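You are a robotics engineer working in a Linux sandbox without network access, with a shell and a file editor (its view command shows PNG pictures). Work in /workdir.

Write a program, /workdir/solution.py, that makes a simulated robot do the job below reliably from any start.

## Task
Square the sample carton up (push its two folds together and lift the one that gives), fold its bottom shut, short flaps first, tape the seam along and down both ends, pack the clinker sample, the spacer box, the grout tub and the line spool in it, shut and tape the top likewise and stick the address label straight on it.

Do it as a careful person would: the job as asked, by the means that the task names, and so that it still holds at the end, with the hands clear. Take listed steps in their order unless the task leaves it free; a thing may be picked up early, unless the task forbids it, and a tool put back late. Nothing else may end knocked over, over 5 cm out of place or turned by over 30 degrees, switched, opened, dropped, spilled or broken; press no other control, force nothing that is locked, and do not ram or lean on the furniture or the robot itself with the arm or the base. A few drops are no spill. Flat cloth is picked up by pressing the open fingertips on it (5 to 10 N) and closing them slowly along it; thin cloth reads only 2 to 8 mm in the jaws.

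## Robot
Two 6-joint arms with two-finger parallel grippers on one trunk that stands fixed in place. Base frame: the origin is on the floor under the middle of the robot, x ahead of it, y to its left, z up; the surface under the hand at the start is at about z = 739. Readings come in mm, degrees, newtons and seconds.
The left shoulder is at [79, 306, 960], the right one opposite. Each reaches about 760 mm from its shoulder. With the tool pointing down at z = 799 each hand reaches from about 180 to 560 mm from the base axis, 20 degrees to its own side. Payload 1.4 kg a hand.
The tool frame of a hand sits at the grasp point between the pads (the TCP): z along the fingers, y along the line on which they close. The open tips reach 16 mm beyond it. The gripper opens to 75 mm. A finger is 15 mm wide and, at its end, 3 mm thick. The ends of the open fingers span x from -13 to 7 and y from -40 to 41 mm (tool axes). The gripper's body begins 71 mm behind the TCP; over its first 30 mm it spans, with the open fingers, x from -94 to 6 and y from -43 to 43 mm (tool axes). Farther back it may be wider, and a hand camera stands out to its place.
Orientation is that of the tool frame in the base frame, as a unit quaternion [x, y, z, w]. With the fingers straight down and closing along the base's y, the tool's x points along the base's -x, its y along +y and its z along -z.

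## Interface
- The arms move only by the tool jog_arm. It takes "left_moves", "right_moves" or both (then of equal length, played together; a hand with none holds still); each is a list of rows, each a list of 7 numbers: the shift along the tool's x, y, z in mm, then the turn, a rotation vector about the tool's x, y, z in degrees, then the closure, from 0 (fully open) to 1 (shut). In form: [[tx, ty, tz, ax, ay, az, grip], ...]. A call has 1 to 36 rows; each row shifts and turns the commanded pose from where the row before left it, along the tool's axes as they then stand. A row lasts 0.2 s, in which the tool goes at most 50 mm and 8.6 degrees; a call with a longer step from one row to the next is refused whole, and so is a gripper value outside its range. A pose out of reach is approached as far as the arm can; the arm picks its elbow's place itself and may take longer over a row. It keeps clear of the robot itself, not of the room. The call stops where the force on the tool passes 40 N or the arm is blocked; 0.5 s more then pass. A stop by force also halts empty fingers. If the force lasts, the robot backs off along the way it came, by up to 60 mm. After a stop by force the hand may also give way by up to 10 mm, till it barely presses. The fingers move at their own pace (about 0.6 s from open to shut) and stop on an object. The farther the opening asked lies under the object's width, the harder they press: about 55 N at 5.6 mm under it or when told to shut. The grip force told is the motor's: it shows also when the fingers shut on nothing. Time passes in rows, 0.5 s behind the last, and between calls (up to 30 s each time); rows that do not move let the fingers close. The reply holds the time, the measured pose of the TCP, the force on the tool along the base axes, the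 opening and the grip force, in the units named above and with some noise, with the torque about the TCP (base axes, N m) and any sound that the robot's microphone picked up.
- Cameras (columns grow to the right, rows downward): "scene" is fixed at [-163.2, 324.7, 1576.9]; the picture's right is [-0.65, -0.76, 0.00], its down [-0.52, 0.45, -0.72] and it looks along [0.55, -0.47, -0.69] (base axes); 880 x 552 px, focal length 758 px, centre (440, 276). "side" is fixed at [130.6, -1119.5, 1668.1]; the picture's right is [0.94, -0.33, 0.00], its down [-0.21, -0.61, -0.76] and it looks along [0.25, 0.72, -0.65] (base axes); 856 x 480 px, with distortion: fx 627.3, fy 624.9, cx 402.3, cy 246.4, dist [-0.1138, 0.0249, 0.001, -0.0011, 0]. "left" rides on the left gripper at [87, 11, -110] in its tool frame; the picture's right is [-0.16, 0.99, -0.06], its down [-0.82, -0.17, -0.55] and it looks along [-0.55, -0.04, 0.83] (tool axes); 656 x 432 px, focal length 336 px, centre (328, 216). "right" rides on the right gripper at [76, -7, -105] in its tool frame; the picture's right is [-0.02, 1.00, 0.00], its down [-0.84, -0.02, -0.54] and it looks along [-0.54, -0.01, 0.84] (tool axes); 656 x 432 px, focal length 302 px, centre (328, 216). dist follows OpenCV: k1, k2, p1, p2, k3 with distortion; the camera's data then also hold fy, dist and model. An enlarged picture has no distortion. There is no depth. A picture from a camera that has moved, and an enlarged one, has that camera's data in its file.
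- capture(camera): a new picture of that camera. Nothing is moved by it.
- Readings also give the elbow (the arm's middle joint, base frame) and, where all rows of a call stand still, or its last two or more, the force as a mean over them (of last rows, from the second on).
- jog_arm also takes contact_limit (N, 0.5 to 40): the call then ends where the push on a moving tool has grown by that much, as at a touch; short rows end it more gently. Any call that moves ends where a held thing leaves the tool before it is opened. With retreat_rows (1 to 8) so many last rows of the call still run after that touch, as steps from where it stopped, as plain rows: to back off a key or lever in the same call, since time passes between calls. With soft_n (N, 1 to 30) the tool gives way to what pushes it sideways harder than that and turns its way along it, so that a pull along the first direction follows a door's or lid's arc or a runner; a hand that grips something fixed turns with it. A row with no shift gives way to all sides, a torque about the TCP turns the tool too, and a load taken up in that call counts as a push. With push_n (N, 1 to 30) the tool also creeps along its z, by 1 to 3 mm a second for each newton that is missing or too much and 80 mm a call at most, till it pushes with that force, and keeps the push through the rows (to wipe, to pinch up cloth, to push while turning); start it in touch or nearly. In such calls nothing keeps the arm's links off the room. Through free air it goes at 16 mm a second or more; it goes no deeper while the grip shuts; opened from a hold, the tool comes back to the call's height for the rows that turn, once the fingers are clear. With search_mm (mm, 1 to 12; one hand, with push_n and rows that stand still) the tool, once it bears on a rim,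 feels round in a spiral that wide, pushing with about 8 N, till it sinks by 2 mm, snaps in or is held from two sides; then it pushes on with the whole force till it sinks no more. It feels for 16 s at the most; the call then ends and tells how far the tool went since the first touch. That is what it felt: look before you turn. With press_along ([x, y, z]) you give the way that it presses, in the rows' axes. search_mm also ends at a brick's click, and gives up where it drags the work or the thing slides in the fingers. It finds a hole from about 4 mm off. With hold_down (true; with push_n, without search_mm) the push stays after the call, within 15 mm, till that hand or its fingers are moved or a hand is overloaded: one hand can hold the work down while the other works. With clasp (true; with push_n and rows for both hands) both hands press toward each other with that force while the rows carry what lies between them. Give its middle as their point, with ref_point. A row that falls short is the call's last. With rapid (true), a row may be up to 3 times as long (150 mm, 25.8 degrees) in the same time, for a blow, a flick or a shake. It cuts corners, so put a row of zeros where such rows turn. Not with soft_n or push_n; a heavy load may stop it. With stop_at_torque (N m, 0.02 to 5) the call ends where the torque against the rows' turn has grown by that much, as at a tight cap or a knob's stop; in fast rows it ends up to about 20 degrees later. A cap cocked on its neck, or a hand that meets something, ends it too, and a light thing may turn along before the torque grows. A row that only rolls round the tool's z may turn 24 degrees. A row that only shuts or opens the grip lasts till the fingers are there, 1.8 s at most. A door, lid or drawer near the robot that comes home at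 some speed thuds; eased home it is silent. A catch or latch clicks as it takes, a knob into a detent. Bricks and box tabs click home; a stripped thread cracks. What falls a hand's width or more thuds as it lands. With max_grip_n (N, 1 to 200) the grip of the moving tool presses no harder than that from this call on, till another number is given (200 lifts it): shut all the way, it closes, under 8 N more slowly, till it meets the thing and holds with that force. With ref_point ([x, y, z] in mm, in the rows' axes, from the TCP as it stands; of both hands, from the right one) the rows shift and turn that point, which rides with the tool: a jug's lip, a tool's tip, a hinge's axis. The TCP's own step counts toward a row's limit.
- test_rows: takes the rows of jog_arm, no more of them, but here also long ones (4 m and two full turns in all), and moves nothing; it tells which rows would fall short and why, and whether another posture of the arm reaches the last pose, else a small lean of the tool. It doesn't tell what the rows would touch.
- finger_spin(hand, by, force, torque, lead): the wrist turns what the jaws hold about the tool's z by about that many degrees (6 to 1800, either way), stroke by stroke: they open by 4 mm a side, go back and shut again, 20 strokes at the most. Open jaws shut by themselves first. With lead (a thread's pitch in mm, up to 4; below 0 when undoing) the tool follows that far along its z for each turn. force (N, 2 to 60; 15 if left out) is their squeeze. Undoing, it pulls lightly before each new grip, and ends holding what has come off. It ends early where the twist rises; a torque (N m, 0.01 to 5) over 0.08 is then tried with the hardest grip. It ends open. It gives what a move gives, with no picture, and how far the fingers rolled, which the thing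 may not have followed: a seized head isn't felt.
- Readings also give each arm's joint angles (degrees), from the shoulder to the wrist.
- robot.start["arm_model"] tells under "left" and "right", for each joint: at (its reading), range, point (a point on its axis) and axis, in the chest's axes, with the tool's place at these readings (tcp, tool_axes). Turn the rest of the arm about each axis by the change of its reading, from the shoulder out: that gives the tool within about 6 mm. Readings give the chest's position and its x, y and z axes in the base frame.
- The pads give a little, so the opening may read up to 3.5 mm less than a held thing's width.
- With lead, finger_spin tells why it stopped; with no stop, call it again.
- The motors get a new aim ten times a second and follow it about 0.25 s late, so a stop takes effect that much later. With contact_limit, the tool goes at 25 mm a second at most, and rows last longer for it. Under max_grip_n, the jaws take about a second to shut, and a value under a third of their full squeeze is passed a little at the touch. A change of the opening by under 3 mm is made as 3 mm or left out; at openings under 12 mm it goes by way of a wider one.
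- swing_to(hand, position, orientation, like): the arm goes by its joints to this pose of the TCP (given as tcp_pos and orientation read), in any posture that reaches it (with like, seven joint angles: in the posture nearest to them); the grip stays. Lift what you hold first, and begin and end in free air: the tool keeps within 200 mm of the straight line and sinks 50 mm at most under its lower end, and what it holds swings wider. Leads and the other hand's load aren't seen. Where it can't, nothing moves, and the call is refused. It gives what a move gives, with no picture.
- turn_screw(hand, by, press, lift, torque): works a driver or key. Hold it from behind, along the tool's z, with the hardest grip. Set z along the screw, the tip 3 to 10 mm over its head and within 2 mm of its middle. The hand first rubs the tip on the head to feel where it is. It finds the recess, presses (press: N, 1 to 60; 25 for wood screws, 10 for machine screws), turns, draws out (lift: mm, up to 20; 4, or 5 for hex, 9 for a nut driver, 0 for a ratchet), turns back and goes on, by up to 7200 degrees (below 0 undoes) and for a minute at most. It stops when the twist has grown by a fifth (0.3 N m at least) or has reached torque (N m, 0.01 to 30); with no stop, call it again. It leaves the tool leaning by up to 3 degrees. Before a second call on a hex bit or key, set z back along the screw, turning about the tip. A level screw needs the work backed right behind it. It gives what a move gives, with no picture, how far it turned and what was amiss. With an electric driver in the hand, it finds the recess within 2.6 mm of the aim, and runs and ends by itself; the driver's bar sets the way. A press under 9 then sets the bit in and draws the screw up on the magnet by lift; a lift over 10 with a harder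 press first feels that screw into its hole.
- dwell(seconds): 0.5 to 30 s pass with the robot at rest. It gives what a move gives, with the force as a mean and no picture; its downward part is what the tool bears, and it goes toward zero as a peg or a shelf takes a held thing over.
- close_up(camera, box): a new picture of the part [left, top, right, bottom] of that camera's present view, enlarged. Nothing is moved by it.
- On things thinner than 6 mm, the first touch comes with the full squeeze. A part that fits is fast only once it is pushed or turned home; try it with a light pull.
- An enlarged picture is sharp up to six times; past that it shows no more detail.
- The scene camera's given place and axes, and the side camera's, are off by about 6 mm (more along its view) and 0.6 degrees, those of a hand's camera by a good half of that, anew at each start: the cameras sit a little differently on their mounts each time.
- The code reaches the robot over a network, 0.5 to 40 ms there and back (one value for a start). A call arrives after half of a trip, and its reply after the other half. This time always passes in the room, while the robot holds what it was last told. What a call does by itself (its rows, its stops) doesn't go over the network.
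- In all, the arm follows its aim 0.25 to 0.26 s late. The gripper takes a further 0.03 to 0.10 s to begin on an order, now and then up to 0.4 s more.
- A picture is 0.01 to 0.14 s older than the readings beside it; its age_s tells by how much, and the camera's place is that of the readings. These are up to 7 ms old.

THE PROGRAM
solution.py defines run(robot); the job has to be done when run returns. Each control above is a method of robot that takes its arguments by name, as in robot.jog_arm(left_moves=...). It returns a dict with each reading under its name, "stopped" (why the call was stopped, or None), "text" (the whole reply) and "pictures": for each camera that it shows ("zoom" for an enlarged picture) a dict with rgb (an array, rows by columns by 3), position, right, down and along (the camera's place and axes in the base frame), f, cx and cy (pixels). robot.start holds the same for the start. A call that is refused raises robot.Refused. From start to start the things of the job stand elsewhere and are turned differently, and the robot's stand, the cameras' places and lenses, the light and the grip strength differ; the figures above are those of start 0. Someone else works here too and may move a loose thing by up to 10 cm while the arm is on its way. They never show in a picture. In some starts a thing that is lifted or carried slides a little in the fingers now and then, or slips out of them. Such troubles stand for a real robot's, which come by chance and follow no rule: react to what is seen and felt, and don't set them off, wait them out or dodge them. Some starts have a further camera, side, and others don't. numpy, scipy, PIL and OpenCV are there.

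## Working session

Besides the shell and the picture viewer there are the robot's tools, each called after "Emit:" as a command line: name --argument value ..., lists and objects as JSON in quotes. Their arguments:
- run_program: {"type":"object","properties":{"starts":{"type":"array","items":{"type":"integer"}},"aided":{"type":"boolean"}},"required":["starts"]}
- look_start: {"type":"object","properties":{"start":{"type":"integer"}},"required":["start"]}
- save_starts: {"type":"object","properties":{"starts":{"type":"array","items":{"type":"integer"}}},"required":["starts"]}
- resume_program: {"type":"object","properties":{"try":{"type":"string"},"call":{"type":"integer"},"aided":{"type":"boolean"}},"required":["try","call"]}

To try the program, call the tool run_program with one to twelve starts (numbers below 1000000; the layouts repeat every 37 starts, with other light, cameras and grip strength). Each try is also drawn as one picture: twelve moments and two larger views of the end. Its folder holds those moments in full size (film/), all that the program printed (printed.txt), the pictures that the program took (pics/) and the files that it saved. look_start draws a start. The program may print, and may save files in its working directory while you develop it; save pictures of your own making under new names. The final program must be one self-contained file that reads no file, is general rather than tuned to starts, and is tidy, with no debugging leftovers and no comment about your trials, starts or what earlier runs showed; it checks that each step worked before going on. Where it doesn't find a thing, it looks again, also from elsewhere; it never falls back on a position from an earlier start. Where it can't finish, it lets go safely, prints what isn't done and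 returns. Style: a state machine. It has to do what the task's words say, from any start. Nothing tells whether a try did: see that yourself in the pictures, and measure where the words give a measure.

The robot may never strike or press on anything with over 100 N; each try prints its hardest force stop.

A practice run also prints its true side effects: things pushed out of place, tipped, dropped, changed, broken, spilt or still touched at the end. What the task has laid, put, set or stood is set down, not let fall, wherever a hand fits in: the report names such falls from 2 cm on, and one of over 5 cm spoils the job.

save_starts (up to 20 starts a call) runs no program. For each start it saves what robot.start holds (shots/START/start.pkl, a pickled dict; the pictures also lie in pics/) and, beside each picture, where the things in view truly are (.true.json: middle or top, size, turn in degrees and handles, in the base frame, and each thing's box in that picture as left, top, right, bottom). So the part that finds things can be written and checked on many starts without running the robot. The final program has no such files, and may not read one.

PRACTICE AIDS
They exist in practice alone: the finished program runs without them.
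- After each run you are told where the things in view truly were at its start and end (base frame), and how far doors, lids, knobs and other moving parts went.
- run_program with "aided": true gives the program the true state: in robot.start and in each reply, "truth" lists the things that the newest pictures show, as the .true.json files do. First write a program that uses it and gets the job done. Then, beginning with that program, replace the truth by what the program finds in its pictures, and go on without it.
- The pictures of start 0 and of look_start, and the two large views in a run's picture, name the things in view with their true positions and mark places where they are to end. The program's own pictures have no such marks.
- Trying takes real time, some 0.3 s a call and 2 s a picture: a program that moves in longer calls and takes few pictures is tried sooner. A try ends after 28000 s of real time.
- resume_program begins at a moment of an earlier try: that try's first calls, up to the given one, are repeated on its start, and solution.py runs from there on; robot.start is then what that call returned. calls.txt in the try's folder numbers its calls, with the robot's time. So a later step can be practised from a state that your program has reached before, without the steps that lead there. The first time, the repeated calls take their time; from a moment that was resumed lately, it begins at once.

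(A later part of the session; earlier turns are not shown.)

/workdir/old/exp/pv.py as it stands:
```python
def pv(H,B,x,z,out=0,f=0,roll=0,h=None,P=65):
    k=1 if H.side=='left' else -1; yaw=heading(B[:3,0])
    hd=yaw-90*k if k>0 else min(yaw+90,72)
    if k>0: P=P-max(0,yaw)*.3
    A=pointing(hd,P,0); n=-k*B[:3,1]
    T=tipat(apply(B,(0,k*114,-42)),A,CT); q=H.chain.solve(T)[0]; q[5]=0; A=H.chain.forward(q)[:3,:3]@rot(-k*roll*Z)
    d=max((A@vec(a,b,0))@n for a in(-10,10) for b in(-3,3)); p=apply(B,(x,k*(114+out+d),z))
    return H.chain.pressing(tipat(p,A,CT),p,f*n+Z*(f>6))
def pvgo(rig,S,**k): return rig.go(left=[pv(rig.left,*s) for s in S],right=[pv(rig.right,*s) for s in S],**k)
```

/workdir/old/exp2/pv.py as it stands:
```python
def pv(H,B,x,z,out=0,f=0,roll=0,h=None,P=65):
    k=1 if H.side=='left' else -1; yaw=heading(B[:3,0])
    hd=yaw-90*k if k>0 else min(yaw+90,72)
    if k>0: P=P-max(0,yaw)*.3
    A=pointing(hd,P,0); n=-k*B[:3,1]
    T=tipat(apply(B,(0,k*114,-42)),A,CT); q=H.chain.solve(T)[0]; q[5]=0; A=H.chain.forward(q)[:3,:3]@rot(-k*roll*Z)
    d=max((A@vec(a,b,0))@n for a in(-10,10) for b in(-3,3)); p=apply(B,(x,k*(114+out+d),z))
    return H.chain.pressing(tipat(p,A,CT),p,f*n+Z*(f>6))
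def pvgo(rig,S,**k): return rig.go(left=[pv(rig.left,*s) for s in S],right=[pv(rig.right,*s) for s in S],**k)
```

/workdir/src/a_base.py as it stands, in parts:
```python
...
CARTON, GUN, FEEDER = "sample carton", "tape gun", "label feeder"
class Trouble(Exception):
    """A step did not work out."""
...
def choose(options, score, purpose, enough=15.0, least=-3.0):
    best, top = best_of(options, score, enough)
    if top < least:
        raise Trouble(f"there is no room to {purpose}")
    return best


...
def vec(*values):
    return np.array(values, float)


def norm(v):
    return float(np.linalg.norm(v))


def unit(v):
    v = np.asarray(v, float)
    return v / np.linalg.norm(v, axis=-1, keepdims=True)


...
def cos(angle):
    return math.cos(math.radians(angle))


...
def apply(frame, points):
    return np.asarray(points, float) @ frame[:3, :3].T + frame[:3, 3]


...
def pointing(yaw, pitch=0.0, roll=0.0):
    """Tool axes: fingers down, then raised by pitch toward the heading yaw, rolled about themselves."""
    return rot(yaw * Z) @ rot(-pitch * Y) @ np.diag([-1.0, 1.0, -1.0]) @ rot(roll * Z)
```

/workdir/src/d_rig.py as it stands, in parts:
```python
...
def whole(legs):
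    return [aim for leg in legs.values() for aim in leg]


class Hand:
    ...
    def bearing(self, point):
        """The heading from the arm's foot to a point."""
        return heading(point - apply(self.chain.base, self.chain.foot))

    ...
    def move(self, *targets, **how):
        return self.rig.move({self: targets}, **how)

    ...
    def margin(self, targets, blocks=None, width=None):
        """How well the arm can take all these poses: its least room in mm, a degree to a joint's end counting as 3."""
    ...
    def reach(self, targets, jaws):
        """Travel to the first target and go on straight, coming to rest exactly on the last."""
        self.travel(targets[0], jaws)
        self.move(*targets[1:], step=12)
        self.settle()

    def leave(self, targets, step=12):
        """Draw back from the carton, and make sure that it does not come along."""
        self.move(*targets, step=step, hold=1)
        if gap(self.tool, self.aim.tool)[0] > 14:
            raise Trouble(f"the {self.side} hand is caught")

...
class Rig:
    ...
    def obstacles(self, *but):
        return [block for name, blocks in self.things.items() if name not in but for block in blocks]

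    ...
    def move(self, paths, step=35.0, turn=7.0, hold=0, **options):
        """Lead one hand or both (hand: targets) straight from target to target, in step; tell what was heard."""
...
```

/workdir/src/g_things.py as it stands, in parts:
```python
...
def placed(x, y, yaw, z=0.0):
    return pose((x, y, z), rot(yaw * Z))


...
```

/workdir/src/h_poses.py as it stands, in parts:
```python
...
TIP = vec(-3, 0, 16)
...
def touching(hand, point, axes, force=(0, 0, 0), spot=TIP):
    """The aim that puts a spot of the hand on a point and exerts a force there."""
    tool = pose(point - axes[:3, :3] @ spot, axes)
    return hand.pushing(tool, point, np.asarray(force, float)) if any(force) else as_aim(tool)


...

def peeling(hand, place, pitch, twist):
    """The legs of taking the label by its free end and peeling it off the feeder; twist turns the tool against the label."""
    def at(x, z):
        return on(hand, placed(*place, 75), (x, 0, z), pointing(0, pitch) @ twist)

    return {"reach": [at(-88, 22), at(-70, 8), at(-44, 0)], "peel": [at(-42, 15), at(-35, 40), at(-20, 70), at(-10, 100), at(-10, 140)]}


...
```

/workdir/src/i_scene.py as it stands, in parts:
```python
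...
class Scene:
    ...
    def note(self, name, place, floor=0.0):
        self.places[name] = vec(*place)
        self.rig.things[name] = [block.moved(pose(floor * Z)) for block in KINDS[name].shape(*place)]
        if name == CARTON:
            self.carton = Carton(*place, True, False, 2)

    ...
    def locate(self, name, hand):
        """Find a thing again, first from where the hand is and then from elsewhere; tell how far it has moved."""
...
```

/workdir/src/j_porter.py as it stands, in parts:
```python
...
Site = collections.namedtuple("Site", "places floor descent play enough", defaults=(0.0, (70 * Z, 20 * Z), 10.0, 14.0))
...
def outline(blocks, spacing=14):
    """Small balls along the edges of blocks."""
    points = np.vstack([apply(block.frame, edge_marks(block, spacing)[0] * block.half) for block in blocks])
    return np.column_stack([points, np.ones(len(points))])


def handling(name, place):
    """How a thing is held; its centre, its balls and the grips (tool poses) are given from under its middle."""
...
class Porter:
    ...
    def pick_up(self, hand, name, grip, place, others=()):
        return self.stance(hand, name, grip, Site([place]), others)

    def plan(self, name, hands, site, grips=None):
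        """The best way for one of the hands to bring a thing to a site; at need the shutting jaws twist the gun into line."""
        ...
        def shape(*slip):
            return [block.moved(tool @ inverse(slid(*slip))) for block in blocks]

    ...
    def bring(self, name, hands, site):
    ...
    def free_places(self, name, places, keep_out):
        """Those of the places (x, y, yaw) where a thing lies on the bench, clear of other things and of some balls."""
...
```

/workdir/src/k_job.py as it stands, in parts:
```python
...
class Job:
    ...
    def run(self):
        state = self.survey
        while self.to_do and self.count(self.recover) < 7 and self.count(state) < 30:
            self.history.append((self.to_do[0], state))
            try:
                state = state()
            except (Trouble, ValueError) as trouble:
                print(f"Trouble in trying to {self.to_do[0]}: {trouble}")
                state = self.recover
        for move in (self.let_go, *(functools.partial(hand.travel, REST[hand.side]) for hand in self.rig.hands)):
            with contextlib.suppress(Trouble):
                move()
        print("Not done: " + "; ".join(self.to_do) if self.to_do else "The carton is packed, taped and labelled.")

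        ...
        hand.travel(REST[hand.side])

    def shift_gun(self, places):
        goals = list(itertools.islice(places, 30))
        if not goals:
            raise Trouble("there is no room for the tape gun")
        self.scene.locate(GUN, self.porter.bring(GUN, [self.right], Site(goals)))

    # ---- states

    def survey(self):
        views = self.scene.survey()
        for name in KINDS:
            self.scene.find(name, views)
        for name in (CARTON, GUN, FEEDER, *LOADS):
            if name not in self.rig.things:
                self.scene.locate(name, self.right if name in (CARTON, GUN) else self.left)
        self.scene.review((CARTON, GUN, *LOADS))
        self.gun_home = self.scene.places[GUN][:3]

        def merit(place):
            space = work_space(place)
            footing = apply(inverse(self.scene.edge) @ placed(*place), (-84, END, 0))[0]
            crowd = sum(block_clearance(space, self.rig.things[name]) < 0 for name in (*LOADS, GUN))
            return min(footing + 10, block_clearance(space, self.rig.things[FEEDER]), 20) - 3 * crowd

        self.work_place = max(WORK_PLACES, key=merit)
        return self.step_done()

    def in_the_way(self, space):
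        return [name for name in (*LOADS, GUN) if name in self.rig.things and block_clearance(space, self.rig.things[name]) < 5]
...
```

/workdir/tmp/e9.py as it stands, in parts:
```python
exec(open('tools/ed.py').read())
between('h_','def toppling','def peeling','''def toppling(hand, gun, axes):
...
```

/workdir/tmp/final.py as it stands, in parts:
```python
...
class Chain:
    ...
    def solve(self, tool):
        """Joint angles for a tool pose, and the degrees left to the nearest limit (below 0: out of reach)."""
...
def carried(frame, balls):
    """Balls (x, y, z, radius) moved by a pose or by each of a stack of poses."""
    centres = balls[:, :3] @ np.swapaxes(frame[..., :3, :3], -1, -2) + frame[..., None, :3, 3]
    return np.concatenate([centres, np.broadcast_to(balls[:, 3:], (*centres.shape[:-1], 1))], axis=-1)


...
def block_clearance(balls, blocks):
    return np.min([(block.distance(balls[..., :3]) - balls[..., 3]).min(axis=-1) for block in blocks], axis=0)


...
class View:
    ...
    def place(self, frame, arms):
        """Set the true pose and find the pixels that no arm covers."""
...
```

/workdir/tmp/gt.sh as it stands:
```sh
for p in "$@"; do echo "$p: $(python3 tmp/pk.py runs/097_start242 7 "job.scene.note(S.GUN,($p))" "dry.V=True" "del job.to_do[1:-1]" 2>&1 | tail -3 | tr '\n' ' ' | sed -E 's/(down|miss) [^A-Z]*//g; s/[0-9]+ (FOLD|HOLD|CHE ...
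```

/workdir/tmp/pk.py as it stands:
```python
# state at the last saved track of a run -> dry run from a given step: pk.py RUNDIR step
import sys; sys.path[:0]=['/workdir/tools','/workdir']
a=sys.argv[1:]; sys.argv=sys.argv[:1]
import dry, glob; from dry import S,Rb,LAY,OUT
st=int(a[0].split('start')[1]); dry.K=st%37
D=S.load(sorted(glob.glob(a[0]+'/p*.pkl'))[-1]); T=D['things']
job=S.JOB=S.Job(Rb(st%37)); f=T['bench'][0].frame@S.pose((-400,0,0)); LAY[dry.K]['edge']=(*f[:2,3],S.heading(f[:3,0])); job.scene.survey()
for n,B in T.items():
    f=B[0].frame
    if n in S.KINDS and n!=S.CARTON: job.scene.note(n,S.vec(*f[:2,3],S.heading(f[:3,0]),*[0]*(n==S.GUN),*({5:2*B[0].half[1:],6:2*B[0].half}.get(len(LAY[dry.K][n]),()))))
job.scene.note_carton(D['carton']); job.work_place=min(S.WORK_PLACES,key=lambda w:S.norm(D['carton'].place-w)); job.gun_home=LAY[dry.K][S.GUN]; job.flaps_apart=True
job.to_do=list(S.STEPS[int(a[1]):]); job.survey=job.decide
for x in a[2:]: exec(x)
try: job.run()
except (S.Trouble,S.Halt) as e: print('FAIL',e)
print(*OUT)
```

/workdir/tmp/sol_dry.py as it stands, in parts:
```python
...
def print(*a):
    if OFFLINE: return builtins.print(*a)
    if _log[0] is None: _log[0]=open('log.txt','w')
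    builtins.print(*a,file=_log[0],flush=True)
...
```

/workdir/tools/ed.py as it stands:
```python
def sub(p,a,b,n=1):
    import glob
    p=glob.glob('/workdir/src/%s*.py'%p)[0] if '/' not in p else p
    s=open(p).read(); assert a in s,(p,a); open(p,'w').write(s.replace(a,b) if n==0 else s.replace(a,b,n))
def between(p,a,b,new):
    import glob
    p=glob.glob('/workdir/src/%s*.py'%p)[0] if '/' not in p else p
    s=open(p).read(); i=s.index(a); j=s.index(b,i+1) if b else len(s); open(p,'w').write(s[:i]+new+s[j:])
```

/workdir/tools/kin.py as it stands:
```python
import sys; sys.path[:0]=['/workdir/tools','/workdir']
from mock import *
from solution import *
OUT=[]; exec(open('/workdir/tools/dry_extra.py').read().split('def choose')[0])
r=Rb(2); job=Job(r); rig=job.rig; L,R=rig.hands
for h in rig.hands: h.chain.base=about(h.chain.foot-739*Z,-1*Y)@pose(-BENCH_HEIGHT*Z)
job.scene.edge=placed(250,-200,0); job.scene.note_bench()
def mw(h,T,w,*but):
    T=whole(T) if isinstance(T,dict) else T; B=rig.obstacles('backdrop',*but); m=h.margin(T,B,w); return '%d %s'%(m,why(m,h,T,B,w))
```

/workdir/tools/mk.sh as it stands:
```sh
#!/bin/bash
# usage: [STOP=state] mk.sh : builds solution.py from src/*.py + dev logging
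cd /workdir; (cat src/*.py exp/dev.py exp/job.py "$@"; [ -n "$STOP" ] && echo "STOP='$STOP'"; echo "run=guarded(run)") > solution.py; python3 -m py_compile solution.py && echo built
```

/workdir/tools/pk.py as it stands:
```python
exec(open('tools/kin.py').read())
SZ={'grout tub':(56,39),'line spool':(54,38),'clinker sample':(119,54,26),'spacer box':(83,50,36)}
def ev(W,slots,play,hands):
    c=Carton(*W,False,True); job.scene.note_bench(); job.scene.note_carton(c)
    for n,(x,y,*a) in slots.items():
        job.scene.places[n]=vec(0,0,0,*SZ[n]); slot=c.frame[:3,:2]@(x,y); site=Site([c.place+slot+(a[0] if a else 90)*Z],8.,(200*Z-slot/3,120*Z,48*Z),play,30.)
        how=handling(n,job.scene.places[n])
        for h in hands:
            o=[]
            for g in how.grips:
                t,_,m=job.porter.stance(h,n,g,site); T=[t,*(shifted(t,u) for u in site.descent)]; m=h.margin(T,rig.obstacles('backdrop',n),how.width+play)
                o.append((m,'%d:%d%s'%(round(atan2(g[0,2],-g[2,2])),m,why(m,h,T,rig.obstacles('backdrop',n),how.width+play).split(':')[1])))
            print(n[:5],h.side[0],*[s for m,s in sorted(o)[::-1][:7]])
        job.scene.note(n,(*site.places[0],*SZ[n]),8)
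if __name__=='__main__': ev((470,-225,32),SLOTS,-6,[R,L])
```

```bash
cd /workdir && for d in runs/0[89]*; do grep -H -A3 'left the tool' $d/log.txt 2>/dev/null | grep -E 'left the tool|find' | sed -E 's/runs.//; s/log.txt.//; s/Trouble in trying to//; s/: the held.*//' | cut -c1-150; done; for d in runs/0[89]*; do grep -H 'slip tape' $d/log.txt 2>/dev/null | sed -E 's/runs.//; s/log.txt.//; s/true centre.*//' | awk '{s=$5; gsub(/\(/,"",s); if (s>6 || s<-6 || $9>6 || $9<-6) print}'; done
```

```text
085_start0/ shut and tape the bottom: stopped in row 3 (right hand)
085_start1/ pack the spacer box: stopped in row 5 (right hand)
085_start1/  929 find spacer box (502 146 110) q0.56 err (-1 0 -1)
085_start5/ pack the line spool: stopped in row 5 (right hand)
085_start5/ pack the line spool: stopped in row 4 (right hand)
087_start1/ shut and tape the bottom: stopped in row 6 (right hand)
087_start1/  577 find tape gun (550 -504 44) q0.63 err (0 3 0)
087_start1/ shut and tape the bottom: stopped in row 9 (right hand)
087_start1/  695 find tape gun (559 -525 42) q0.66 err (0 4 0)
089_start8/ pack the grout tub: stopped in row 7 (right hand)
090_start11/ shut and tape the bottom: stopped in row 3 (right hand)
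090_start11/  442 find tape gun (527 -718 -14) q0.54 err (-47 -32 -17)
092_start22/ square the carton up: stopped in row 3 (left hand)
092_start22/  441 find spacer box (398 57 96) q0.51 err (1 -1 1)
092_start27/ pack the spacer box: stopped in row 33 (right hand)
092_start27/  1188 find spacer box (538 27 78) q0.65 err (0 0 0)
092_start27/ put the tape gun back: stopped in row 6 (right hand)
092_start27/  1688 find tape gun (471 -471 38) q0.54 err (0 3 -1)
092_start33/ square the carton up: stopped in row 9 (right hand)
092_start33/  260 find tape gun (438 -618 -19) q0.66 err (-9 -4 0)
094_start15/ shut and tape the bottom: stopped in row 9 (right hand)
094_start15/  764 find tape gun (520 -674 20) q0.72 err (0 4 0)
094_start32/ pack the spacer box: stopped in row 6 (left hand)
094_start32/  1039 find spacer box (529 119 166) q0.66 err (0 -1 1)
094_start32/ pack the spacer box: stopped in row 16 (left hand)
094_start32/  1087 find spacer box (358 21 86) q0.64 err (0 0 0)
095_start190/ pack the spacer box: stopped in row 12 (right hand)
095_start190/  1101 find spacer box (388 122 160) q0.58 err (0 0 0)
095_start191/ shut and tape the bottom: stopped in row 30 (right hand)
095_start191/  693 find tape gun (639 -607 91) q0.47 err (0 0 0)
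095_start218/ shut and tape the bottom: stopped in row 9 (right hand)
095_start218/  464 find tape gun (406 -719 -36) q0.72 err (0 0 0)
096_start238/ pack the line spool: stopped in row 6 (right hand)
096_start238/  977 find line spool (292 -7 0) q0.55 err (0 0 0)
097_start245/ pack the line spool: stopped in row 7 (left hand)
097_start245/  891 find line spool (609 24 0) q0.67 err (0 0 0)
097_start246/ shut and tape the bottom: stopped in row 6 (right hand)
097_start246/  389 find tape gun (589 -664 2) q0.15 err (0 0 0)
097_start246/  395 find tape gun (589 -664 2) q0.15 err (0 0 0)
097_start248/ shut and tape the bottom: stopped in row 6 (right hand)
097_start248/  635 find tape gun (454 -493 -6) q0.41 err (0 0 0)
099_start246/ shut and tape the bottom: stopped in row 34 (right hand)
099_start246/  632 find tape gun (751 -480 78) q0.69 err (0 0 0)
099_start248/ shut and tape the bottom: stopped in row 6 (right hand)
099_start248/  627 find tape gun (464 -490 34) q0.62 err (0 0 0)
081_start23/  slip tape gun (-2 1 4 0 0 0) q0.51 
083_start13/  slip tape gun (-2 0 2 0 -1 0) q0.52 
083_start14/  slip tape gun (-4 0 4 0 0 0) q0.51 
083_start23/  slip tape gun (-2 0 4 0 0 0) q0.48 
084_start13/  slip tape gun (-2 1 3 0 -1 0) q0.52 
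084_start13/  slip tape gun (-2 0 2 0 0 0) q0.52 
084_start14/  slip tape gun (-2 0 6 0 0 0) q0.52 
084_start23/  slip tape gun (-2 0 4 0 0 0) q0.50 
085_start0/  slip tape gun (-2 0 6 0 0 0) q0.50 
085_start1/  slip tape gun (-3 0 8 0 0 0) q0.63 
085_start2/  slip tape gun (-2 0 2 0 -1 0) q0.59 
085_start3/  slip tape gun (-2 1 4 0 0 0) q0.57 
085_start3/  slip tape gun (-3 0 1 0 0 0) q0.58 
085_start4/  slip tape gun (-2 0 2 0 1 0) q0.58 
085_start4/  slip tape gun (-3 0 4 0 4 0) q0.58 
085_start5/  slip tape gun (-3 0 5 0 0 0) q0.52 
085_start5/  slip tape gun (-4 0 7 0 0 0) q0.58 
087_start0/  slip tape gun (-3 0 3 0 1 0) q0.50 
087_start0/  slip tape gun (-2 0 2 0 1 0) q0.54 
087_start0/  slip tape gun (-1 -1 3 0 1 -1) q0.54 
087_start0/  slip tape gun (-2 0 5 0 1 0) q0.57 
087_start0/  slip tape gun (-1 0 3 0 1 0) q0.50 
087_start0/  slip tape gun (-4 -1 7 0 1 0) q0.52 
087_start1/  slip tape gun (-1 0 3 0 3 0) q0.57 
087_start1/  slip tape gun (-4 0 4 0 0 0) q0.53 
087_start30/  slip tape gun (-1 0 3 0 0 0) q0.55 
087_start6/  slip tape gun (-1 1 3 0 0 0) q0.56 
087_start6/  slip tape gun (-2 0 2 0 0 0) q0.60 
087_start7/  slip tape gun (-1 -1 3 0 0 -1) q0.61 
089_start8/  slip tape gun (-1 0 1 0 -1 0) q0.48 
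089_start8/  slip tape gun (-2 0 2 0 6 0) q0.49 
089_start8/  slip tape gun (-2 0 2 0 -1 0) q0.49 
089_start8/  slip tape gun (-1 0 3 0 0 0) q0.50 
089_start8/  slip tape gun (-3 0 3 0 0 0) q0.50 
090_start0/  slip tape gun (-2 -1 5 0 0 0) q0.55 
090_start0/  slip tape gun (-2 0 7 0 0 0) q0.51 
090_start10/  slip tape gun (-4 0 -1 0 3 0) q0.47 
090_start10/  slip tape gun (-1 0 -1 0 0 0) q0.47 
090_start10/  slip tape gun (-4 -1 1 0 0 0) q0.49 
090_start2/  slip tape gun (-3 0 1 0 0 0) q0.56 
090_start9/  slip tape gun (-3 -1 2 0 -1 0) q0.59 
090_start9/  slip tape gun (-2 0 3 0 0 0) q0.53 
091_start11/  slip tape gun (-3 0 3 0 0 0) q0.55 
091_start11/  slip tape gun (-4 0 7 0 0 0) q0.56 
091_start12/  slip tape gun (-1 0 2 0 0 0) q0.50 
091_start12/  slip tape gun (-1 -1 1 0 0 0) q0.51 
091_start14/  slip tape gun (-4 -1 7 0 0 0) q0.51 
091_start14/  slip tape gun (-2 0 1 0 -1 0) q0.53 
091_start16/  slip tape gun (-3 0 2 0 -1 0) q0.64 
091_start16/  slip tape gun (-3 0 2 0 -1 0) q0.65 
091_start17/  slip tape gun (-1 0 1 0 0 0) q0.49 
091_start17/  slip tape gun (-1 -1 1 0 0 0) q0.47 
091_start18/  slip tape gun (-2 -1 -4 0 -4 0) q0.52 
091_start18/  slip tape gun (-3 0 1 0 -1 0) q0.61 
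091_start19/  slip tape gun (-1 1 3 0 0 0) q0.60 
091_start19/  slip tape gun (-1 0 2 0 0 0) q0.56 
091_start2/  slip tape gun (-3 0 4 0 2 0) q0.53 
091_start2/  slip tape gun (-2 0 1 0 1 0) q0.54 
091_start20/  slip tape gun (-1 0 0 0 0 0) q0.62 
091_start20/  slip tape gun (-4 0 4 0 -1 0) q0.60 
091_start21/  slip tape gun (-2 0 2 0 0 0) q0.49 
091_start21/  slip tape gun (-4 0 4 0 0 0) q0.50 
091_start7/  slip tape gun (-2 -1 3 -1 0 -1) q0.55 
091_start7/  slip tape gun (-1 0 1 0 0 -1) q0.53 
092_start25/  slip tape gun (-2 0 3 0 0 0) q0.47 
092_start25/  slip tape gun (-2 0 0 0 2 0) q0.52 
092_start26/  slip tape gun (-2 0 3 0 0 0) q0.56 
092_start26/  slip tape gun (-2 0 1 0 0 0) q0.55 
092_start27/  slip tape gun (-2 1 5 0 0 0) q0.47 
092_start27/  slip tape gun (-1 0 2 0 0 0) q0.51 
092_start28/  slip tape gun (-3 0 2 0 -1 0) q0.52 
092_start28/  slip tape gun (-1 0 2 0 -1 0) q0.51 
092_start29/  slip tape gun (-2 0 5 0 0 -1) q0.57 
092_start31/  slip tape gun (-3 -1 5 0 2 -1) q0.54 
092_start31/  slip tape gun (-1 -1 0 0 0 0) q0.51 
092_start32/  slip tape gun (-3 0 6 0 2 0) q0.45 
092_start32/  slip tape gun (-2 0 2 0 0 0) q0.46 
092_start33/  slip tape gun (-1 0 2 0 -1 0) q0.65 
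092_start34/  slip tape gun (-1 0 0 0 0 0) q0.47 
092_start34/  slip tape gun (-3 0 3 0 -1 0) q0.55 
094_start13/  slip tape gun (-2 0 1 0 0 0) q0.55 
094_start13/  slip tape gun (-3 1 3 0 0 0) q0.51 
094_start15/  slip tape gun (-3 0 -4 0 -4 0) q0.48 
094_start23/  slip tape gun (-1 0 1 0 0 0) q0.48 
094_start23/  slip tape gun (-1 0 2 0 0 0) q0.49 
094_start24/  slip tape gun (-1 0 0 0 -1 0) q0.48 
094_start24/  slip tape gun (-1 0 3 0 0 0) q0.57 
094_start25/  slip tape gun (-2 0 1 0 0 0) q0.47 
094_start25/  slip tape gun (-1 -1 2 0 0 0) q0.47 
094_start29/  slip tape gun (-3 0 4 0 0 0) q0.59 
094_start29/  slip tape gun (-3 0 5 0 1 0) q0.58 
094_start30/  slip tape gun (-1 0 1 0 1 0) q0.60 
094_start30/  slip tape gun (-1 0 6 0 0 0) q0.55 
094_start32/  slip tape gun (-1 0 0 0 -1 0) q0.54 
094_start32/  slip tape gun (-3 0 5 0 -1 0) q0.47 
094_start35/  slip tape gun (-1 0 0 0 0 0) q0.43 
094_start35/  slip tape gun (-3 0 0 0 0 0) q0.49 
095_start185/  slip tape gun (-1 0 6 0 1 0) q0.53 
095_start185/  slip tape gun (-2 -1 3 0 0 0) q0.59 
095_start185/  slip tape gun (-4 0 6 0 0 0) q0.47 
095_start185/  slip tape gun (-2 -1 5 0 0 0) q0.63 
095_start186/  slip tape gun (-2 -1 0 0 0 0) q0.51 
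095_start186/  slip tape gun (-2 -1 1 0 0 0) q0.55 
095_start186/  slip tape gun (-2 -1 3 0 0 0) q0.51 
095_start186/  slip tape gun (-2 -1 1 0 0 -1) q0.58 
095_start188/  slip tape gun (-1 0 0 0 0 0) q0.45 
095_start188/  slip tape gun (-2 0 2 0 0 -1) q0.53 
095_start188/  slip tape gun (-2 0 1 0 0 0) q0.50 
095_start188/  slip tape gun (-2 0 2 0 0 -1) q0.55 
095_start189/  slip tape gun (-2 0 2 0 0 0) q0.59 
095_start189/  slip tape gun (-1 -1 1 0 0 -1) q0.66 
095_start189/  slip tape gun (-2 0 4 0 0 0) q0.57 
095_start189/  slip tape gun (-2 -1 3 0 0 -1) q0.68 
095_start190/  slip tape gun (-1 0 1 0 -1 0) q0.51 
095_start190/  slip tape gun (-2 -1 1 0 0 0) q0.54 
095_start190/  slip tape gun (-1 -1 0 0 0 -1) q0.56 
095_start193/  slip tape gun (-1 -1 1 0 -1 0) q0.61 
095_start193/  slip tape gun (-3 0 2 0 -1 0) q0.50 
095_start193/  slip tape gun (-2 -1 1 0 -1 -1) q0.56 
095_start194/  slip tape gun (-1 1 1 0 0 0) q0.47 
095_start194/  slip tape gun (-1 0 2 0 0 0) q0.45 
095_start194/  slip tape gun (-1 -1 0 0 0 0) q0.52 
095_start195/  slip tape gun (-2 -1 1 -1 -1 0) q0.65 
095_start195/  slip tape gun (-2 0 -1 0 -1 0) q0.56 
095_start195/  slip tape gun (-4 0 3 -1 -1 0) q0.59 
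095_start195/  slip tape gun (-2 0 0 0 -1 0) q0.53 
095_start207/  slip tape gun (-2 0 3 0 2 0) q0.50 
095_start207/  slip tape gun (-2 -1 3 0 3 0) q0.64 
095_start207/  slip tape gun (-2 0 3 0 0 0) q0.50 
095_start207/  slip tape gun (-2 -1 2 0 -1 -1) q0.65 
095_start207/  slip tape gun (-2 0 4 0 0 0) q0.51 
095_start207/  slip tape gun (-1 0 3 0 0 -1) q0.65 
095_start207/  slip tape gun (-2 0 2 0 0 0) q0.51 
095_start207/  slip tape gun (-2 -1 1 0 0 -1) q0.61 
095_start216/  slip tape gun (-2 0 4 0 0 0) q0.55 
095_start216/  slip tape gun (-3 -1 2 0 0 0) q0.56 
095_start216/  slip tape gun (-1 0 3 0 0 0) q0.55 
095_start216/  slip tape gun (-1 0 2 0 0 0) q0.61 
095_start218/  slip tape gun (-1 -1 4 0 1 -1) q0.63 
095_start218/  slip tape gun (-1 -1 1 0 0 0) q0.59 
095_start218/  slip tape gun (-2 -1 3 0 0 -1) q0.55 
095_start218/  slip tape gun (-1 -1 1 0 -2 -1) q0.58 
096_start224/  slip tape gun (-2 -1 4 0 1 -1) q0.55 
096_start224/  slip tape gun (-2 -1 4 0 1 -1) q0.62 
096_start224/  slip tape gun (-2 -1 2 0 1 -1) q0.51 
096_start224/  slip tape gun (-3 -1 2 0 0 -1) q0.60 
096_start229/  slip tape gun (-1 1 1 0 0 0) q0.58 
096_start233/  slip tape gun (-2 0 0 0 0 0) q0.63 
096_start233/  slip tape gun (-2 -1 -1 0 -1 0) q0.63 
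096_start233/  slip tape gun (-3 0 2 0 -1 0) q0.64 
096_start234/  slip tape gun (-1 -1 1 0 0 0) q0.56 
096_start234/  slip tape gun (-1 0 3 0 0 0) q0.48 
096_start234/  slip tape gun (-5 -1 1 0 -1 0) q0.53 
096_start236/  slip tape gun (-2 0 3 0 -1 0) q0.60 
096_start236/  slip tape gun (-2 -1 2 0 0 -1) q0.69 
096_start237/  slip tape gun (-3 0 5 0 0 0) q0.45 
096_start237/  slip tape gun (-3 -1 4 0 0 -1) q0.54 
096_start237/  slip tape gun (-1 0 3 0 1 0) q0.48 
096_start237/  slip tape gun (-2 -1 2 0 0 0) q0.51 
096_start238/  slip tape gun (-2 0 3 0 0 0) q0.57 
096_start238/  slip tape gun (-3 0 3 0 3 -1) q0.50 
096_start238/  slip tape gun (-3 -1 3 0 3 -1) q0.76 
096_start239/  slip tape gun (-1 -2 0 0 0 -1) q0.55 
096_start240/  slip tape gun (-1 0 1 0 0 0) q0.51 
096_start240/  slip tape gun (-2 -1 -1 0 -1 -1) q0.62 
096_start240/  slip tape gun (-3 0 2 0 -1 0) q0.55 
096_start240/  slip tape gun (-4 -1 0 0 -1 -1) q0.66 
096_start241/  slip tape gun (-3 0 4 0 0 0) q0.51 
096_start241/  slip tape gun (-3 -1 4 0 0 -1) q0.60 
096_start241/  slip tape gun (-3 0 3 0 0 0) q0.49 
096_start243/  slip tape gun (-3 1 4 0 0 0) q0.42 
096_start243/  slip tape gun (-2 0 2 0 0 0) q0.55 
096_start243/  slip tape gun (-3 0 3 0 -1 0) q0.44 
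096_start243/  slip tape gun (-3 -1 3 0 0 -1) q0.56 
097_start229/  slip tape gun (-1 -1 -2 0 0 -1) q0.58 
097_start229/  slip tape gun (-3 0 6 0 0 0) q0.53 
097_start229/  slip tape gun (-3 -1 4 0 0 -1) q0.59 
097_start236/  slip tape gun (-3 0 3 0 -1 0) q0.57 
097_start236/  slip tape gun (-2 -1 2 0 0 0) q0.66 
097_start236/  slip tape gun (-3 0 4 0 -1 0) q0.59 
097_start236/  slip tape gun (-2 -1 2 0 -1 -1) q0.65 
097_start239/  slip tape gun (-1 0 1 0 -1 0) q0.51 
097_start239/  slip tape gun (-1 -1 0 0 -1 0) q0.56 
097_start239/  slip tape gun (-1 0 4 0 0 0) q0.45 
097_start239/  slip tape gun (-1 -1 2 0 -1 -1) q0.55 
097_start242/  slip tape gun (-3 0 2 0 0 0) q0.56 
097_start242/  slip tape gun (-2 -1 1 0 0 0) q0.59 
097_start245/  slip tape gun (-1 1 2 0 1 0) q0.53 
097_start245/  slip tape gun (-1 0 -1 0 -1 0) q0.62 
097_start245/  slip tape gun (-1 0 0 0 0 0) q0.47 
097_start245/  slip tape gun (-1 0 -1 0 0 0) q0.63 
097_start247/  slip tape gun (-1 0 1 0 0 0) q0.51 
097_start247/  slip tape gun (-1 -1 2 0 -1 0) q0.52 
097_start247/  slip tape gun (-4 -1 2 0 0 -1) q0.70 
097_start249/  slip tape gun (-4 0 4 -1 0 0) q0.49 
097_start249/  slip tape gun (-2 0 3 0 0 0) q0.50 
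097_start249/  slip tape gun (-10 -1 1 0 0 0) q0.50 
097_start250/  slip tape gun (-4 -1 3 -1 -2 0) q0.52 
097_start250/  slip tape gun (-1 0 0 0 -1 0) q0.53 
097_start250/  slip tape gun (-1 -1 1 0 -1 0) q0.50 
097_start251/  slip tape gun (-1 -1 1 0 0 0) q0.60 
097_start251/  slip tape gun (-3 0 5 0 0 0) q0.49 
097_start251/  slip tape gun (-4 -1 4 0 0 -1) q0.68 
097_start252/  slip tape gun (-1 0 2 0 0 0) q0.43 
097_start252/  slip tape gun (-2 -1 -1 0 0 -1) q0.52 
097_start252/  slip tape gun (-5 1 3 0 5 0) q0.44 
097_start252/  slip tape gun (-5 -1 -1 0 5 -1) q0.51 
099_start235/  slip tape gun (-1 0 0 1 0 0) q0.54 
099_start235/  slip tape gun (-2 -1 1 0 1 0) q0.66 
099_start235/  slip tape gun (-2 -1 2 0 0 0) q0.59 
099_start242/  slip tape gun (-2 0 3 0 0 0) q0.57 
099_start242/  slip tape gun (-1 -1 1 0 0 0) q0.59 
099_start242/  slip tape gun (-3 0 1 0 0 0) q0.55 
099_start242/  slip tape gun (-2 -1 0 0 0 0) q0.56 
099_start244/  slip tape gun (-2 1 7 0 0 0) q0.52 
099_start244/  slip tape gun (-2 0 3 0 0 -1) q0.63 
099_start244/  slip tape gun (-2 -1 3 0 0 0) q0.54 
099_start244/  slip tape gun (-2 -1 4 0 0 -1) q0.67 
099_start248/  slip tape gun (-3 0 2 0 0 0) q0.47 
099_start248/  slip tape gun (-2 -1 2 0 0 0) q0.63 
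099_start248/  slip tape gun (-2 0 1 0 0 0) q0.47 
099_start248/  slip tape gun (-2 -1 -1 0 -1 0) q0.58 
099_start253/  slip tape gun (-3 0 4 0 0 0) q0.60 
099_start253/  slip tape gun (-2 0 4 0 0 0) q0.68 
099_start253/  slip tape gun (-2 0 2 0 1 0) q0.61 
099_start253/  slip tape gun (-1 0 0 0 0 0) q0.67 
099_start254/  slip tape gun (-2 -1 5 0 0 0) q0.47 
099_start254/  slip tape gun (-3 -1 3 0 0 0) q0.53 
099_start254/  slip tape gun (-3 0 4 0 0 0) q0.50 
099_start254/  slip tape gun (-5 -1 3 0 0 -1) q0.56 
099_start255/  slip tape gun (-2 -1 1 0 0 0) q0.54 
099_start255/  slip tape gun (-2 -1 1 0 0 -1) q0.67 
099_start255/  slip tape gun (-1 -1 0 0 0 0) q0.56 
099_start255/  slip tape gun (-1 -1 1 0 0 -1) q0.66 
099_start256/  slip tape gun (-2 0 1 0 1 0) q0.54 
099_start256/  slip tape gun (-1 -1 0 0 0 0) q0.62 
099_start256/  slip tape gun (-1 0 1 0 0 0) q0.55 
099_start256/  slip tape gun (-1 -1 0 0 0 -1) q0.63 
099_start257/  slip tape gun (-2 0 1 0 0 0) q0.42 
099_start257/  slip tape gun (-1 0 0 0 -1 0) q0.58 
099_start257/  slip tape gun (-1 0 2 0 0 0) q0.46 
099_start257/  slip tape gun (-1 0 0 0 -1 0) q0.55 
099_start258/  slip tape gun (-3 0 5 0 0 0) q0.50 
099_start258/  slip tape gun (-3 -1 4 0 0 0) q0.60 
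099_start258/  slip tape gun (-3 0 2 0 1 0) q0.54 
099_start258/  slip tape gun (-3 -1 1 0 0 0) q0.59 
099_start259/  slip tape gun (-1 0 1 0 0 0) q0.51 
099_start259/  slip tape gun (-1 0 1 0 0 0) q0.48 
099_start259/  slip tape gun (-1 -1 0 0 0 -1) q0.65 
```

```bash
cd /workdir; cat > tmp/r.py <<'EOF'
R=job.right; foot=S.apply(R.chain.base,R.chain.foot); print('foot',foot.round())
for z in (30,56):
  o=[]
  for p in (0,20,30,35,45,55,65,75):
    best=0
    for r in range(400,850,4):
        pt=S.vec(foot[0]+r,foot[1],z)
        if R.chain.solve(S.touching(R,pt,S.pointing(0,p)).tool)[1]>0.5: best=r
    o.append((p,best))
  print(z,o)
for g in ((751,-480,78),(639,-607,91)):
    print([round(S.norm((S.apply(S.placed(*g),q)-foot)[:2])) for q in ((0,0,0),(-80,-28,0),(-128,-28,0),(-180,-28,0))])
raise SystemExit
EOF
python3 tmp/pk.py runs/099_start246 2 "$(cat tmp/r.py)"; ls runs/099_start246/pics | grep -E '^6[123].*png' | tr '\n' ' '; python3 - <<'EOF'
import cv2,numpy as np,glob
f=sorted(glob.glob('/workdir/runs/099_start246/pics/61[0-4]_*.png'))
cv2.imwrite('/workdir/tmp/m.jpg',np.hstack([cv2.resize(cv2.imread(x),(600,420)) for x in (f[0],f[-1])]))
EOF
```

```text
foot [  60. -300.  180.]
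30 [(0, 484), (20, 576), (30, 620), (35, 644), (45, 684), (55, 716), (65, 744), (75, 760)]
56 [(0, 480), (20, 572), (30, 616), (35, 640), (45, 680), (55, 716), (65, 744), (75, 764)]
[714, 750, 759, 771]
[656, 721, 748, 781]
626_left.png 627_right.png 628_zoom.png 629_zoom.png Traceback (most recent call last):
  File "<stdin>", line 3, in <module>
IndexError: list index out of range
```

View /workdir/tmp/m.jpg

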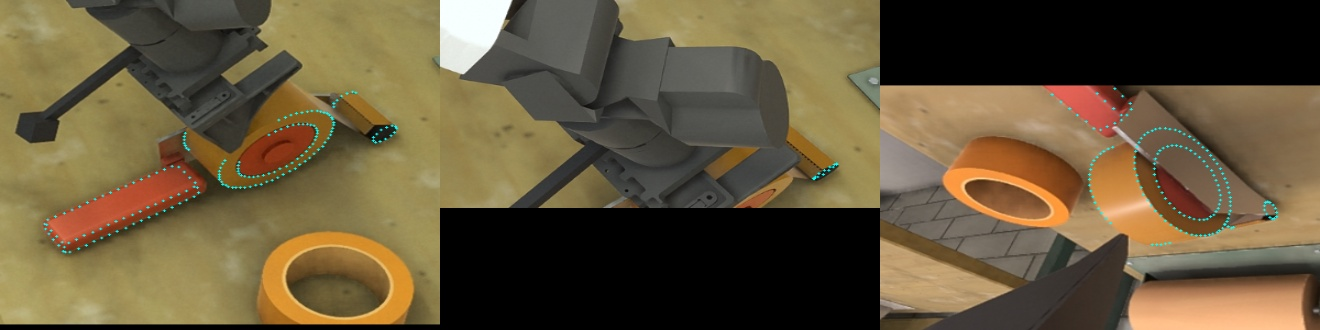

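```bash
cd /workdir; cat tools/pv.py; python3 - <<'EOF'
import cv2,numpy as np,glob
ims=[]
for s in (242,248,235,254,256,257,258,244,253,255,259):
    f=sorted(glob.glob('/workdir/runs/099_start%d/pics/*_zoom.png'%s),key=lambda x:int(x.split('/')[-1].split('_')[0]))
    im=cv2.imread(f[-1]); h,w=im.shape[:2]; ims.append(cv2.resize(im[h//7:-h//5,w//7:-w//7],(330,300)))
ims.append(0*ims[0])
cv2.imwrite('/workdir/tmp/m.jpg',np.vstack([np.hstack(ims[i:i+4]) for i in (0,4,8)]))
EOF
```

```text
# pv.py START [index=-1] [size]: views of a saved track without overlay -> tmp/m.jpg
import sys,glob; sys.path[:0]=['/workdir']
from solution import *
r=sorted(glob.glob('runs/*_start'+sys.argv[1]) if '_' not in sys.argv[1] else ['runs/'+sys.argv[1]])[-1]; d=load(sorted(glob.glob(r+'/p*.pkl'))[int((sys.argv+[-1])[2])]); s=int((sys.argv+[400]*2)[3])
sheet([overlay(v,d['carton'].blocks(),s,1.05,[Block(v.frame,(9,9,9))]) for v in d['views'] if len(sys.argv)<5 or v.camera in sys.argv[4:]],'tmp/m.jpg',len(sys.argv[4:]) or len(d['views']))
```

View /workdir/tmp/m.jpg

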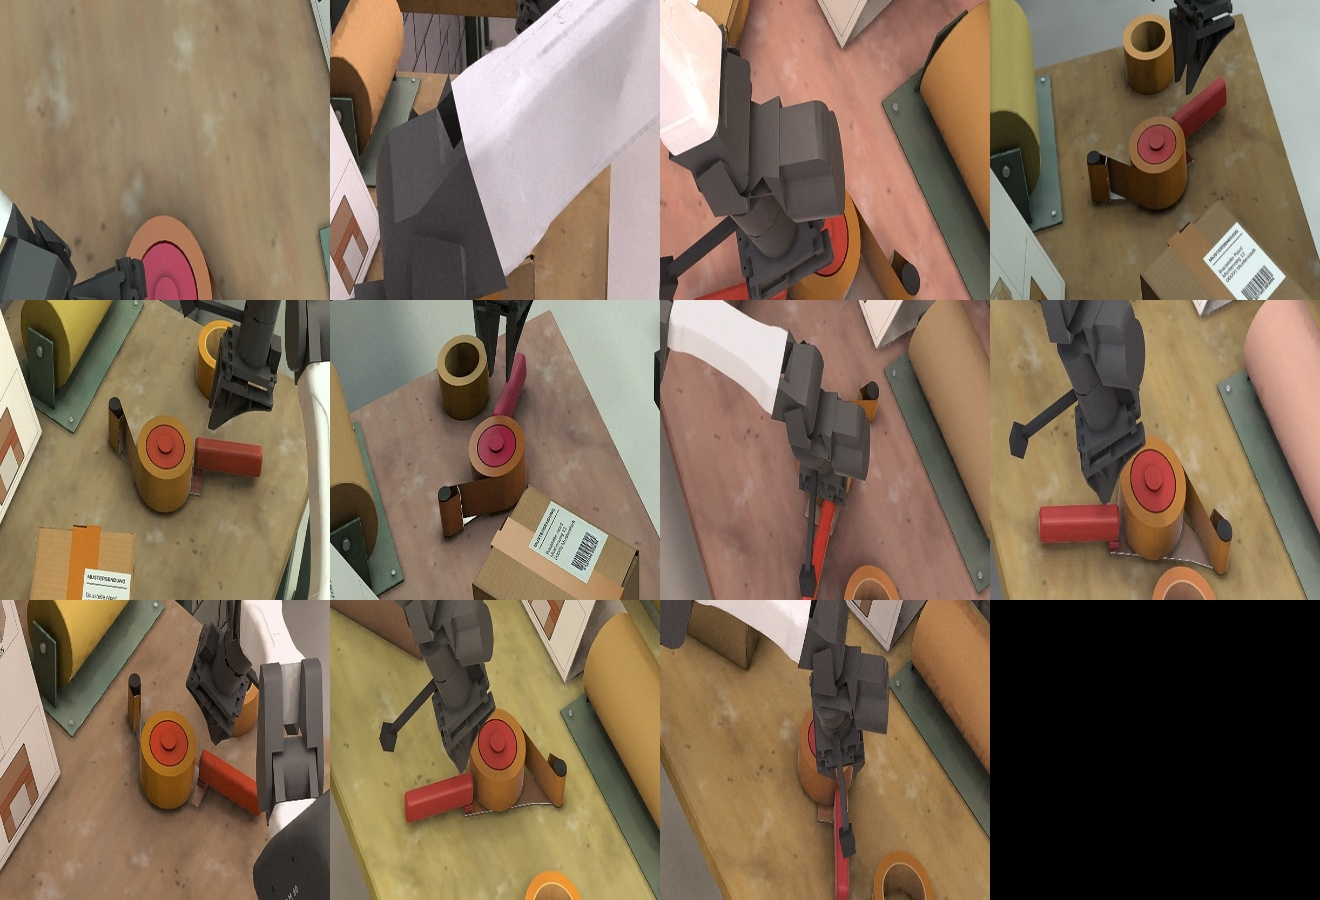

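```bash
cd /workdir && for d in runs/099*; do echo $(basename $d) $(grep -E '^  tape |^  label' $d/log.txt | sed -E 's/\(True, True, True\)//; s/true None//; s/tape/|/' | tr -s ' '); done | cut -c1-200
```

```text
099_start235 | 9999999999911 5434444444000 | 9999999999999 9998665566999 label (1 1 6 2 1 1) q0.47 label (-2 7 0 0 0 0) q0.49
099_start242 | 99999999----- 9999999975000 | 99-------9999 6566789999999 label (-1 -1 3 0 0 1) q0.65 label (-2 -1 0 0 0 -2) q0.54
099_start244 | 9999999------ 5665566785100 | ------------- 9999999999999 label (0 -2 1 1 -1 0) q0.65 label (-6 -3 0 0 0 -1) q0.54
099_start246
099_start248 | 9999999999711 5444333445100 | 9999999999999 -776666677999 label (3 -2 4 1 0 1) q0.48 label (-2 6 0 0 0 -1) q0.56
099_start253 | 9999999999910 5555555552000 | 9999999999999 6555445677888 label (1 -1 1 2 0 1) q0.55 label (-5 -1 0 0 0 1) q0.49
099_start254 | 9999999999900 9966667795--- | 9999999999999 8787889999999 label (-4 -2 3 1 0 1) q0.62 label (-3 0 0 0 0 -1) q0.41
099_start255 | 9998999999811 --4444545---- | 9999999999999 5444445678999 label (-1 -1 2 1 0 0) q0.70 label (-9 -1 0 0 0 0) q0.58
099_start256 | 9999--------- 9999999998011 | ------------- ------------- label (-2 -2 3 1 -1 0) q0.58 label (-4 0 0 0 0 0) q0.58
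099_start257 | 9999999999900 -545444444100 | 9999999999999 -766667899999 label (-1 0 4 2 0 0) q0.63 label (-6 0 0 0 0 0) q0.46
099_start258 | 9999999999900 4444344444000 | 9999999999999 5555567889999 label (0 2 3 2 0 0) q0.54 label (1 7 0 0 0 0) q0.59
099_start259 | 999999999960- 5554444545111 | 99999999----- 6555566899999 label (-1 -1 4 2 0 0) q0.63 label (-6 -2 0 0 0 0) q0.63
```

```bash
cd /workdir && cat > tmp/e.py <<'EOF'
exec(open('tools/ed.py').read())
sub('h_', 'def peeling(', '''def hauling(hand, start, goal, yaw, pitch, roll):
    """The legs of drawing the gun over the bench: the upper finger's pad bears on its roll, the lower finger hangs before that."""
    def at(place, up=0, force=(0, 0, 0)):
        axes, point = pointing(yaw, pitch, roll), apply(placed(*place[:2], yaw), (58 * cos(pitch) - 60, 0, 54 + up))
        return touching(hand, point, axes, force, TIP + 29 * np.sign(axes[2, 1]) * Y)

    pull = 7 * unit(goal - start) - 10 * Z
    return {"reach": [at(start, 70), at(start, 5)],
            "draw": [at(start, 0, -10 * Z), *(at(place, 0, pull) for place in np.linspace(start, goal, 5))],
            "leave": [at(goal, 0, -5 * Z), at(goal), at(goal, 70)]}


def peeling(''')
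between('k_', '    def shift_gun(', '    # ---- states', '''    def shift_gun(self, places):
        """Bring the gun to one of some places, or at least nearer if it has fallen where it cannot be taken up."""
        if self.porter.plan(GUN, [self.right], Site([self.scene.places[GUN]], enough=0)).margin < -3:
            self.haul_gun()
        elif goals := list(itertools.islice(places, 30)):
            self.porter.bring(GUN, [self.right], Site(goals))
        else:
            raise Trouble("there is no room for the tape gun")
        self.scene.locate(GUN, self.right)

    def haul_gun(self):
        hand, here = self.right, self.scene.places[GUN][:3]
        how, others = handling(GUN, here), self.rig.obstacles("bench", "backdrop", GUN)

        def suits(place):
            way = np.vstack([carried(placed(*stage), how.balls) for stage in np.linspace(here, place, 8)[2:]])
            return block_clearance(way, others) > 5 and any(self.porter.pick_up(hand, GUN, grip, place + 25 * X)[2] > 8 for grip in how.grips)

        shifts = itertools.product(range(-300, 0, 30), range(-180, 181, 30), [0])
        goals = itertools.islice(filter(suits, self.porter.free_places(GUN, here + sorted(shifts, key=norm), outline(others))), 4)
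        ways = (hauling(hand, here, goal, hand.bearing(here), pitch, roll) for goal in goals for pitch in (40, 45, 50, 56) for roll in (90, -90))
        legs = choose(ways, lambda legs: hand.margin(whole(legs), others, 58), "draw the tape gun nearer", 5)
        hand.reach(legs["reach"], 58)
        hand.move(*legs["draw"], step=8, hold=2)
        self.scene.note(GUN, (*(here + (legs["leave"][-1].tool - legs["reach"][0].tool)[:3, 3]), 0))
        hand.leave(legs["leave"])

''')
EOF
python3 tmp/e.py; tools/mk.sh; python3 --version; time python3 tmp/pk.py runs/099_start246 2 "dry.V=True" "del job.to_do[1:-1]" 2>&1 | tail -5 | sed -E 's/(down|miss) [^A-Z]*//g' | cut -c1-600
```

```text
built
Python 3.13.15
0 READY_GUN 7 READY_GUN R:gun/20   READY_GUN 22 FOLD_SHORT 22 FOLD_LONG 46 HOLD_SHUT 55 TAPE R:gun/0   CHECK_TAPE 109 TIDY R:gun/0   TIDY The carton is packed, taped and labelled.
real	0m9.113s
user	0m9.008s
sys	0m0.077s
```

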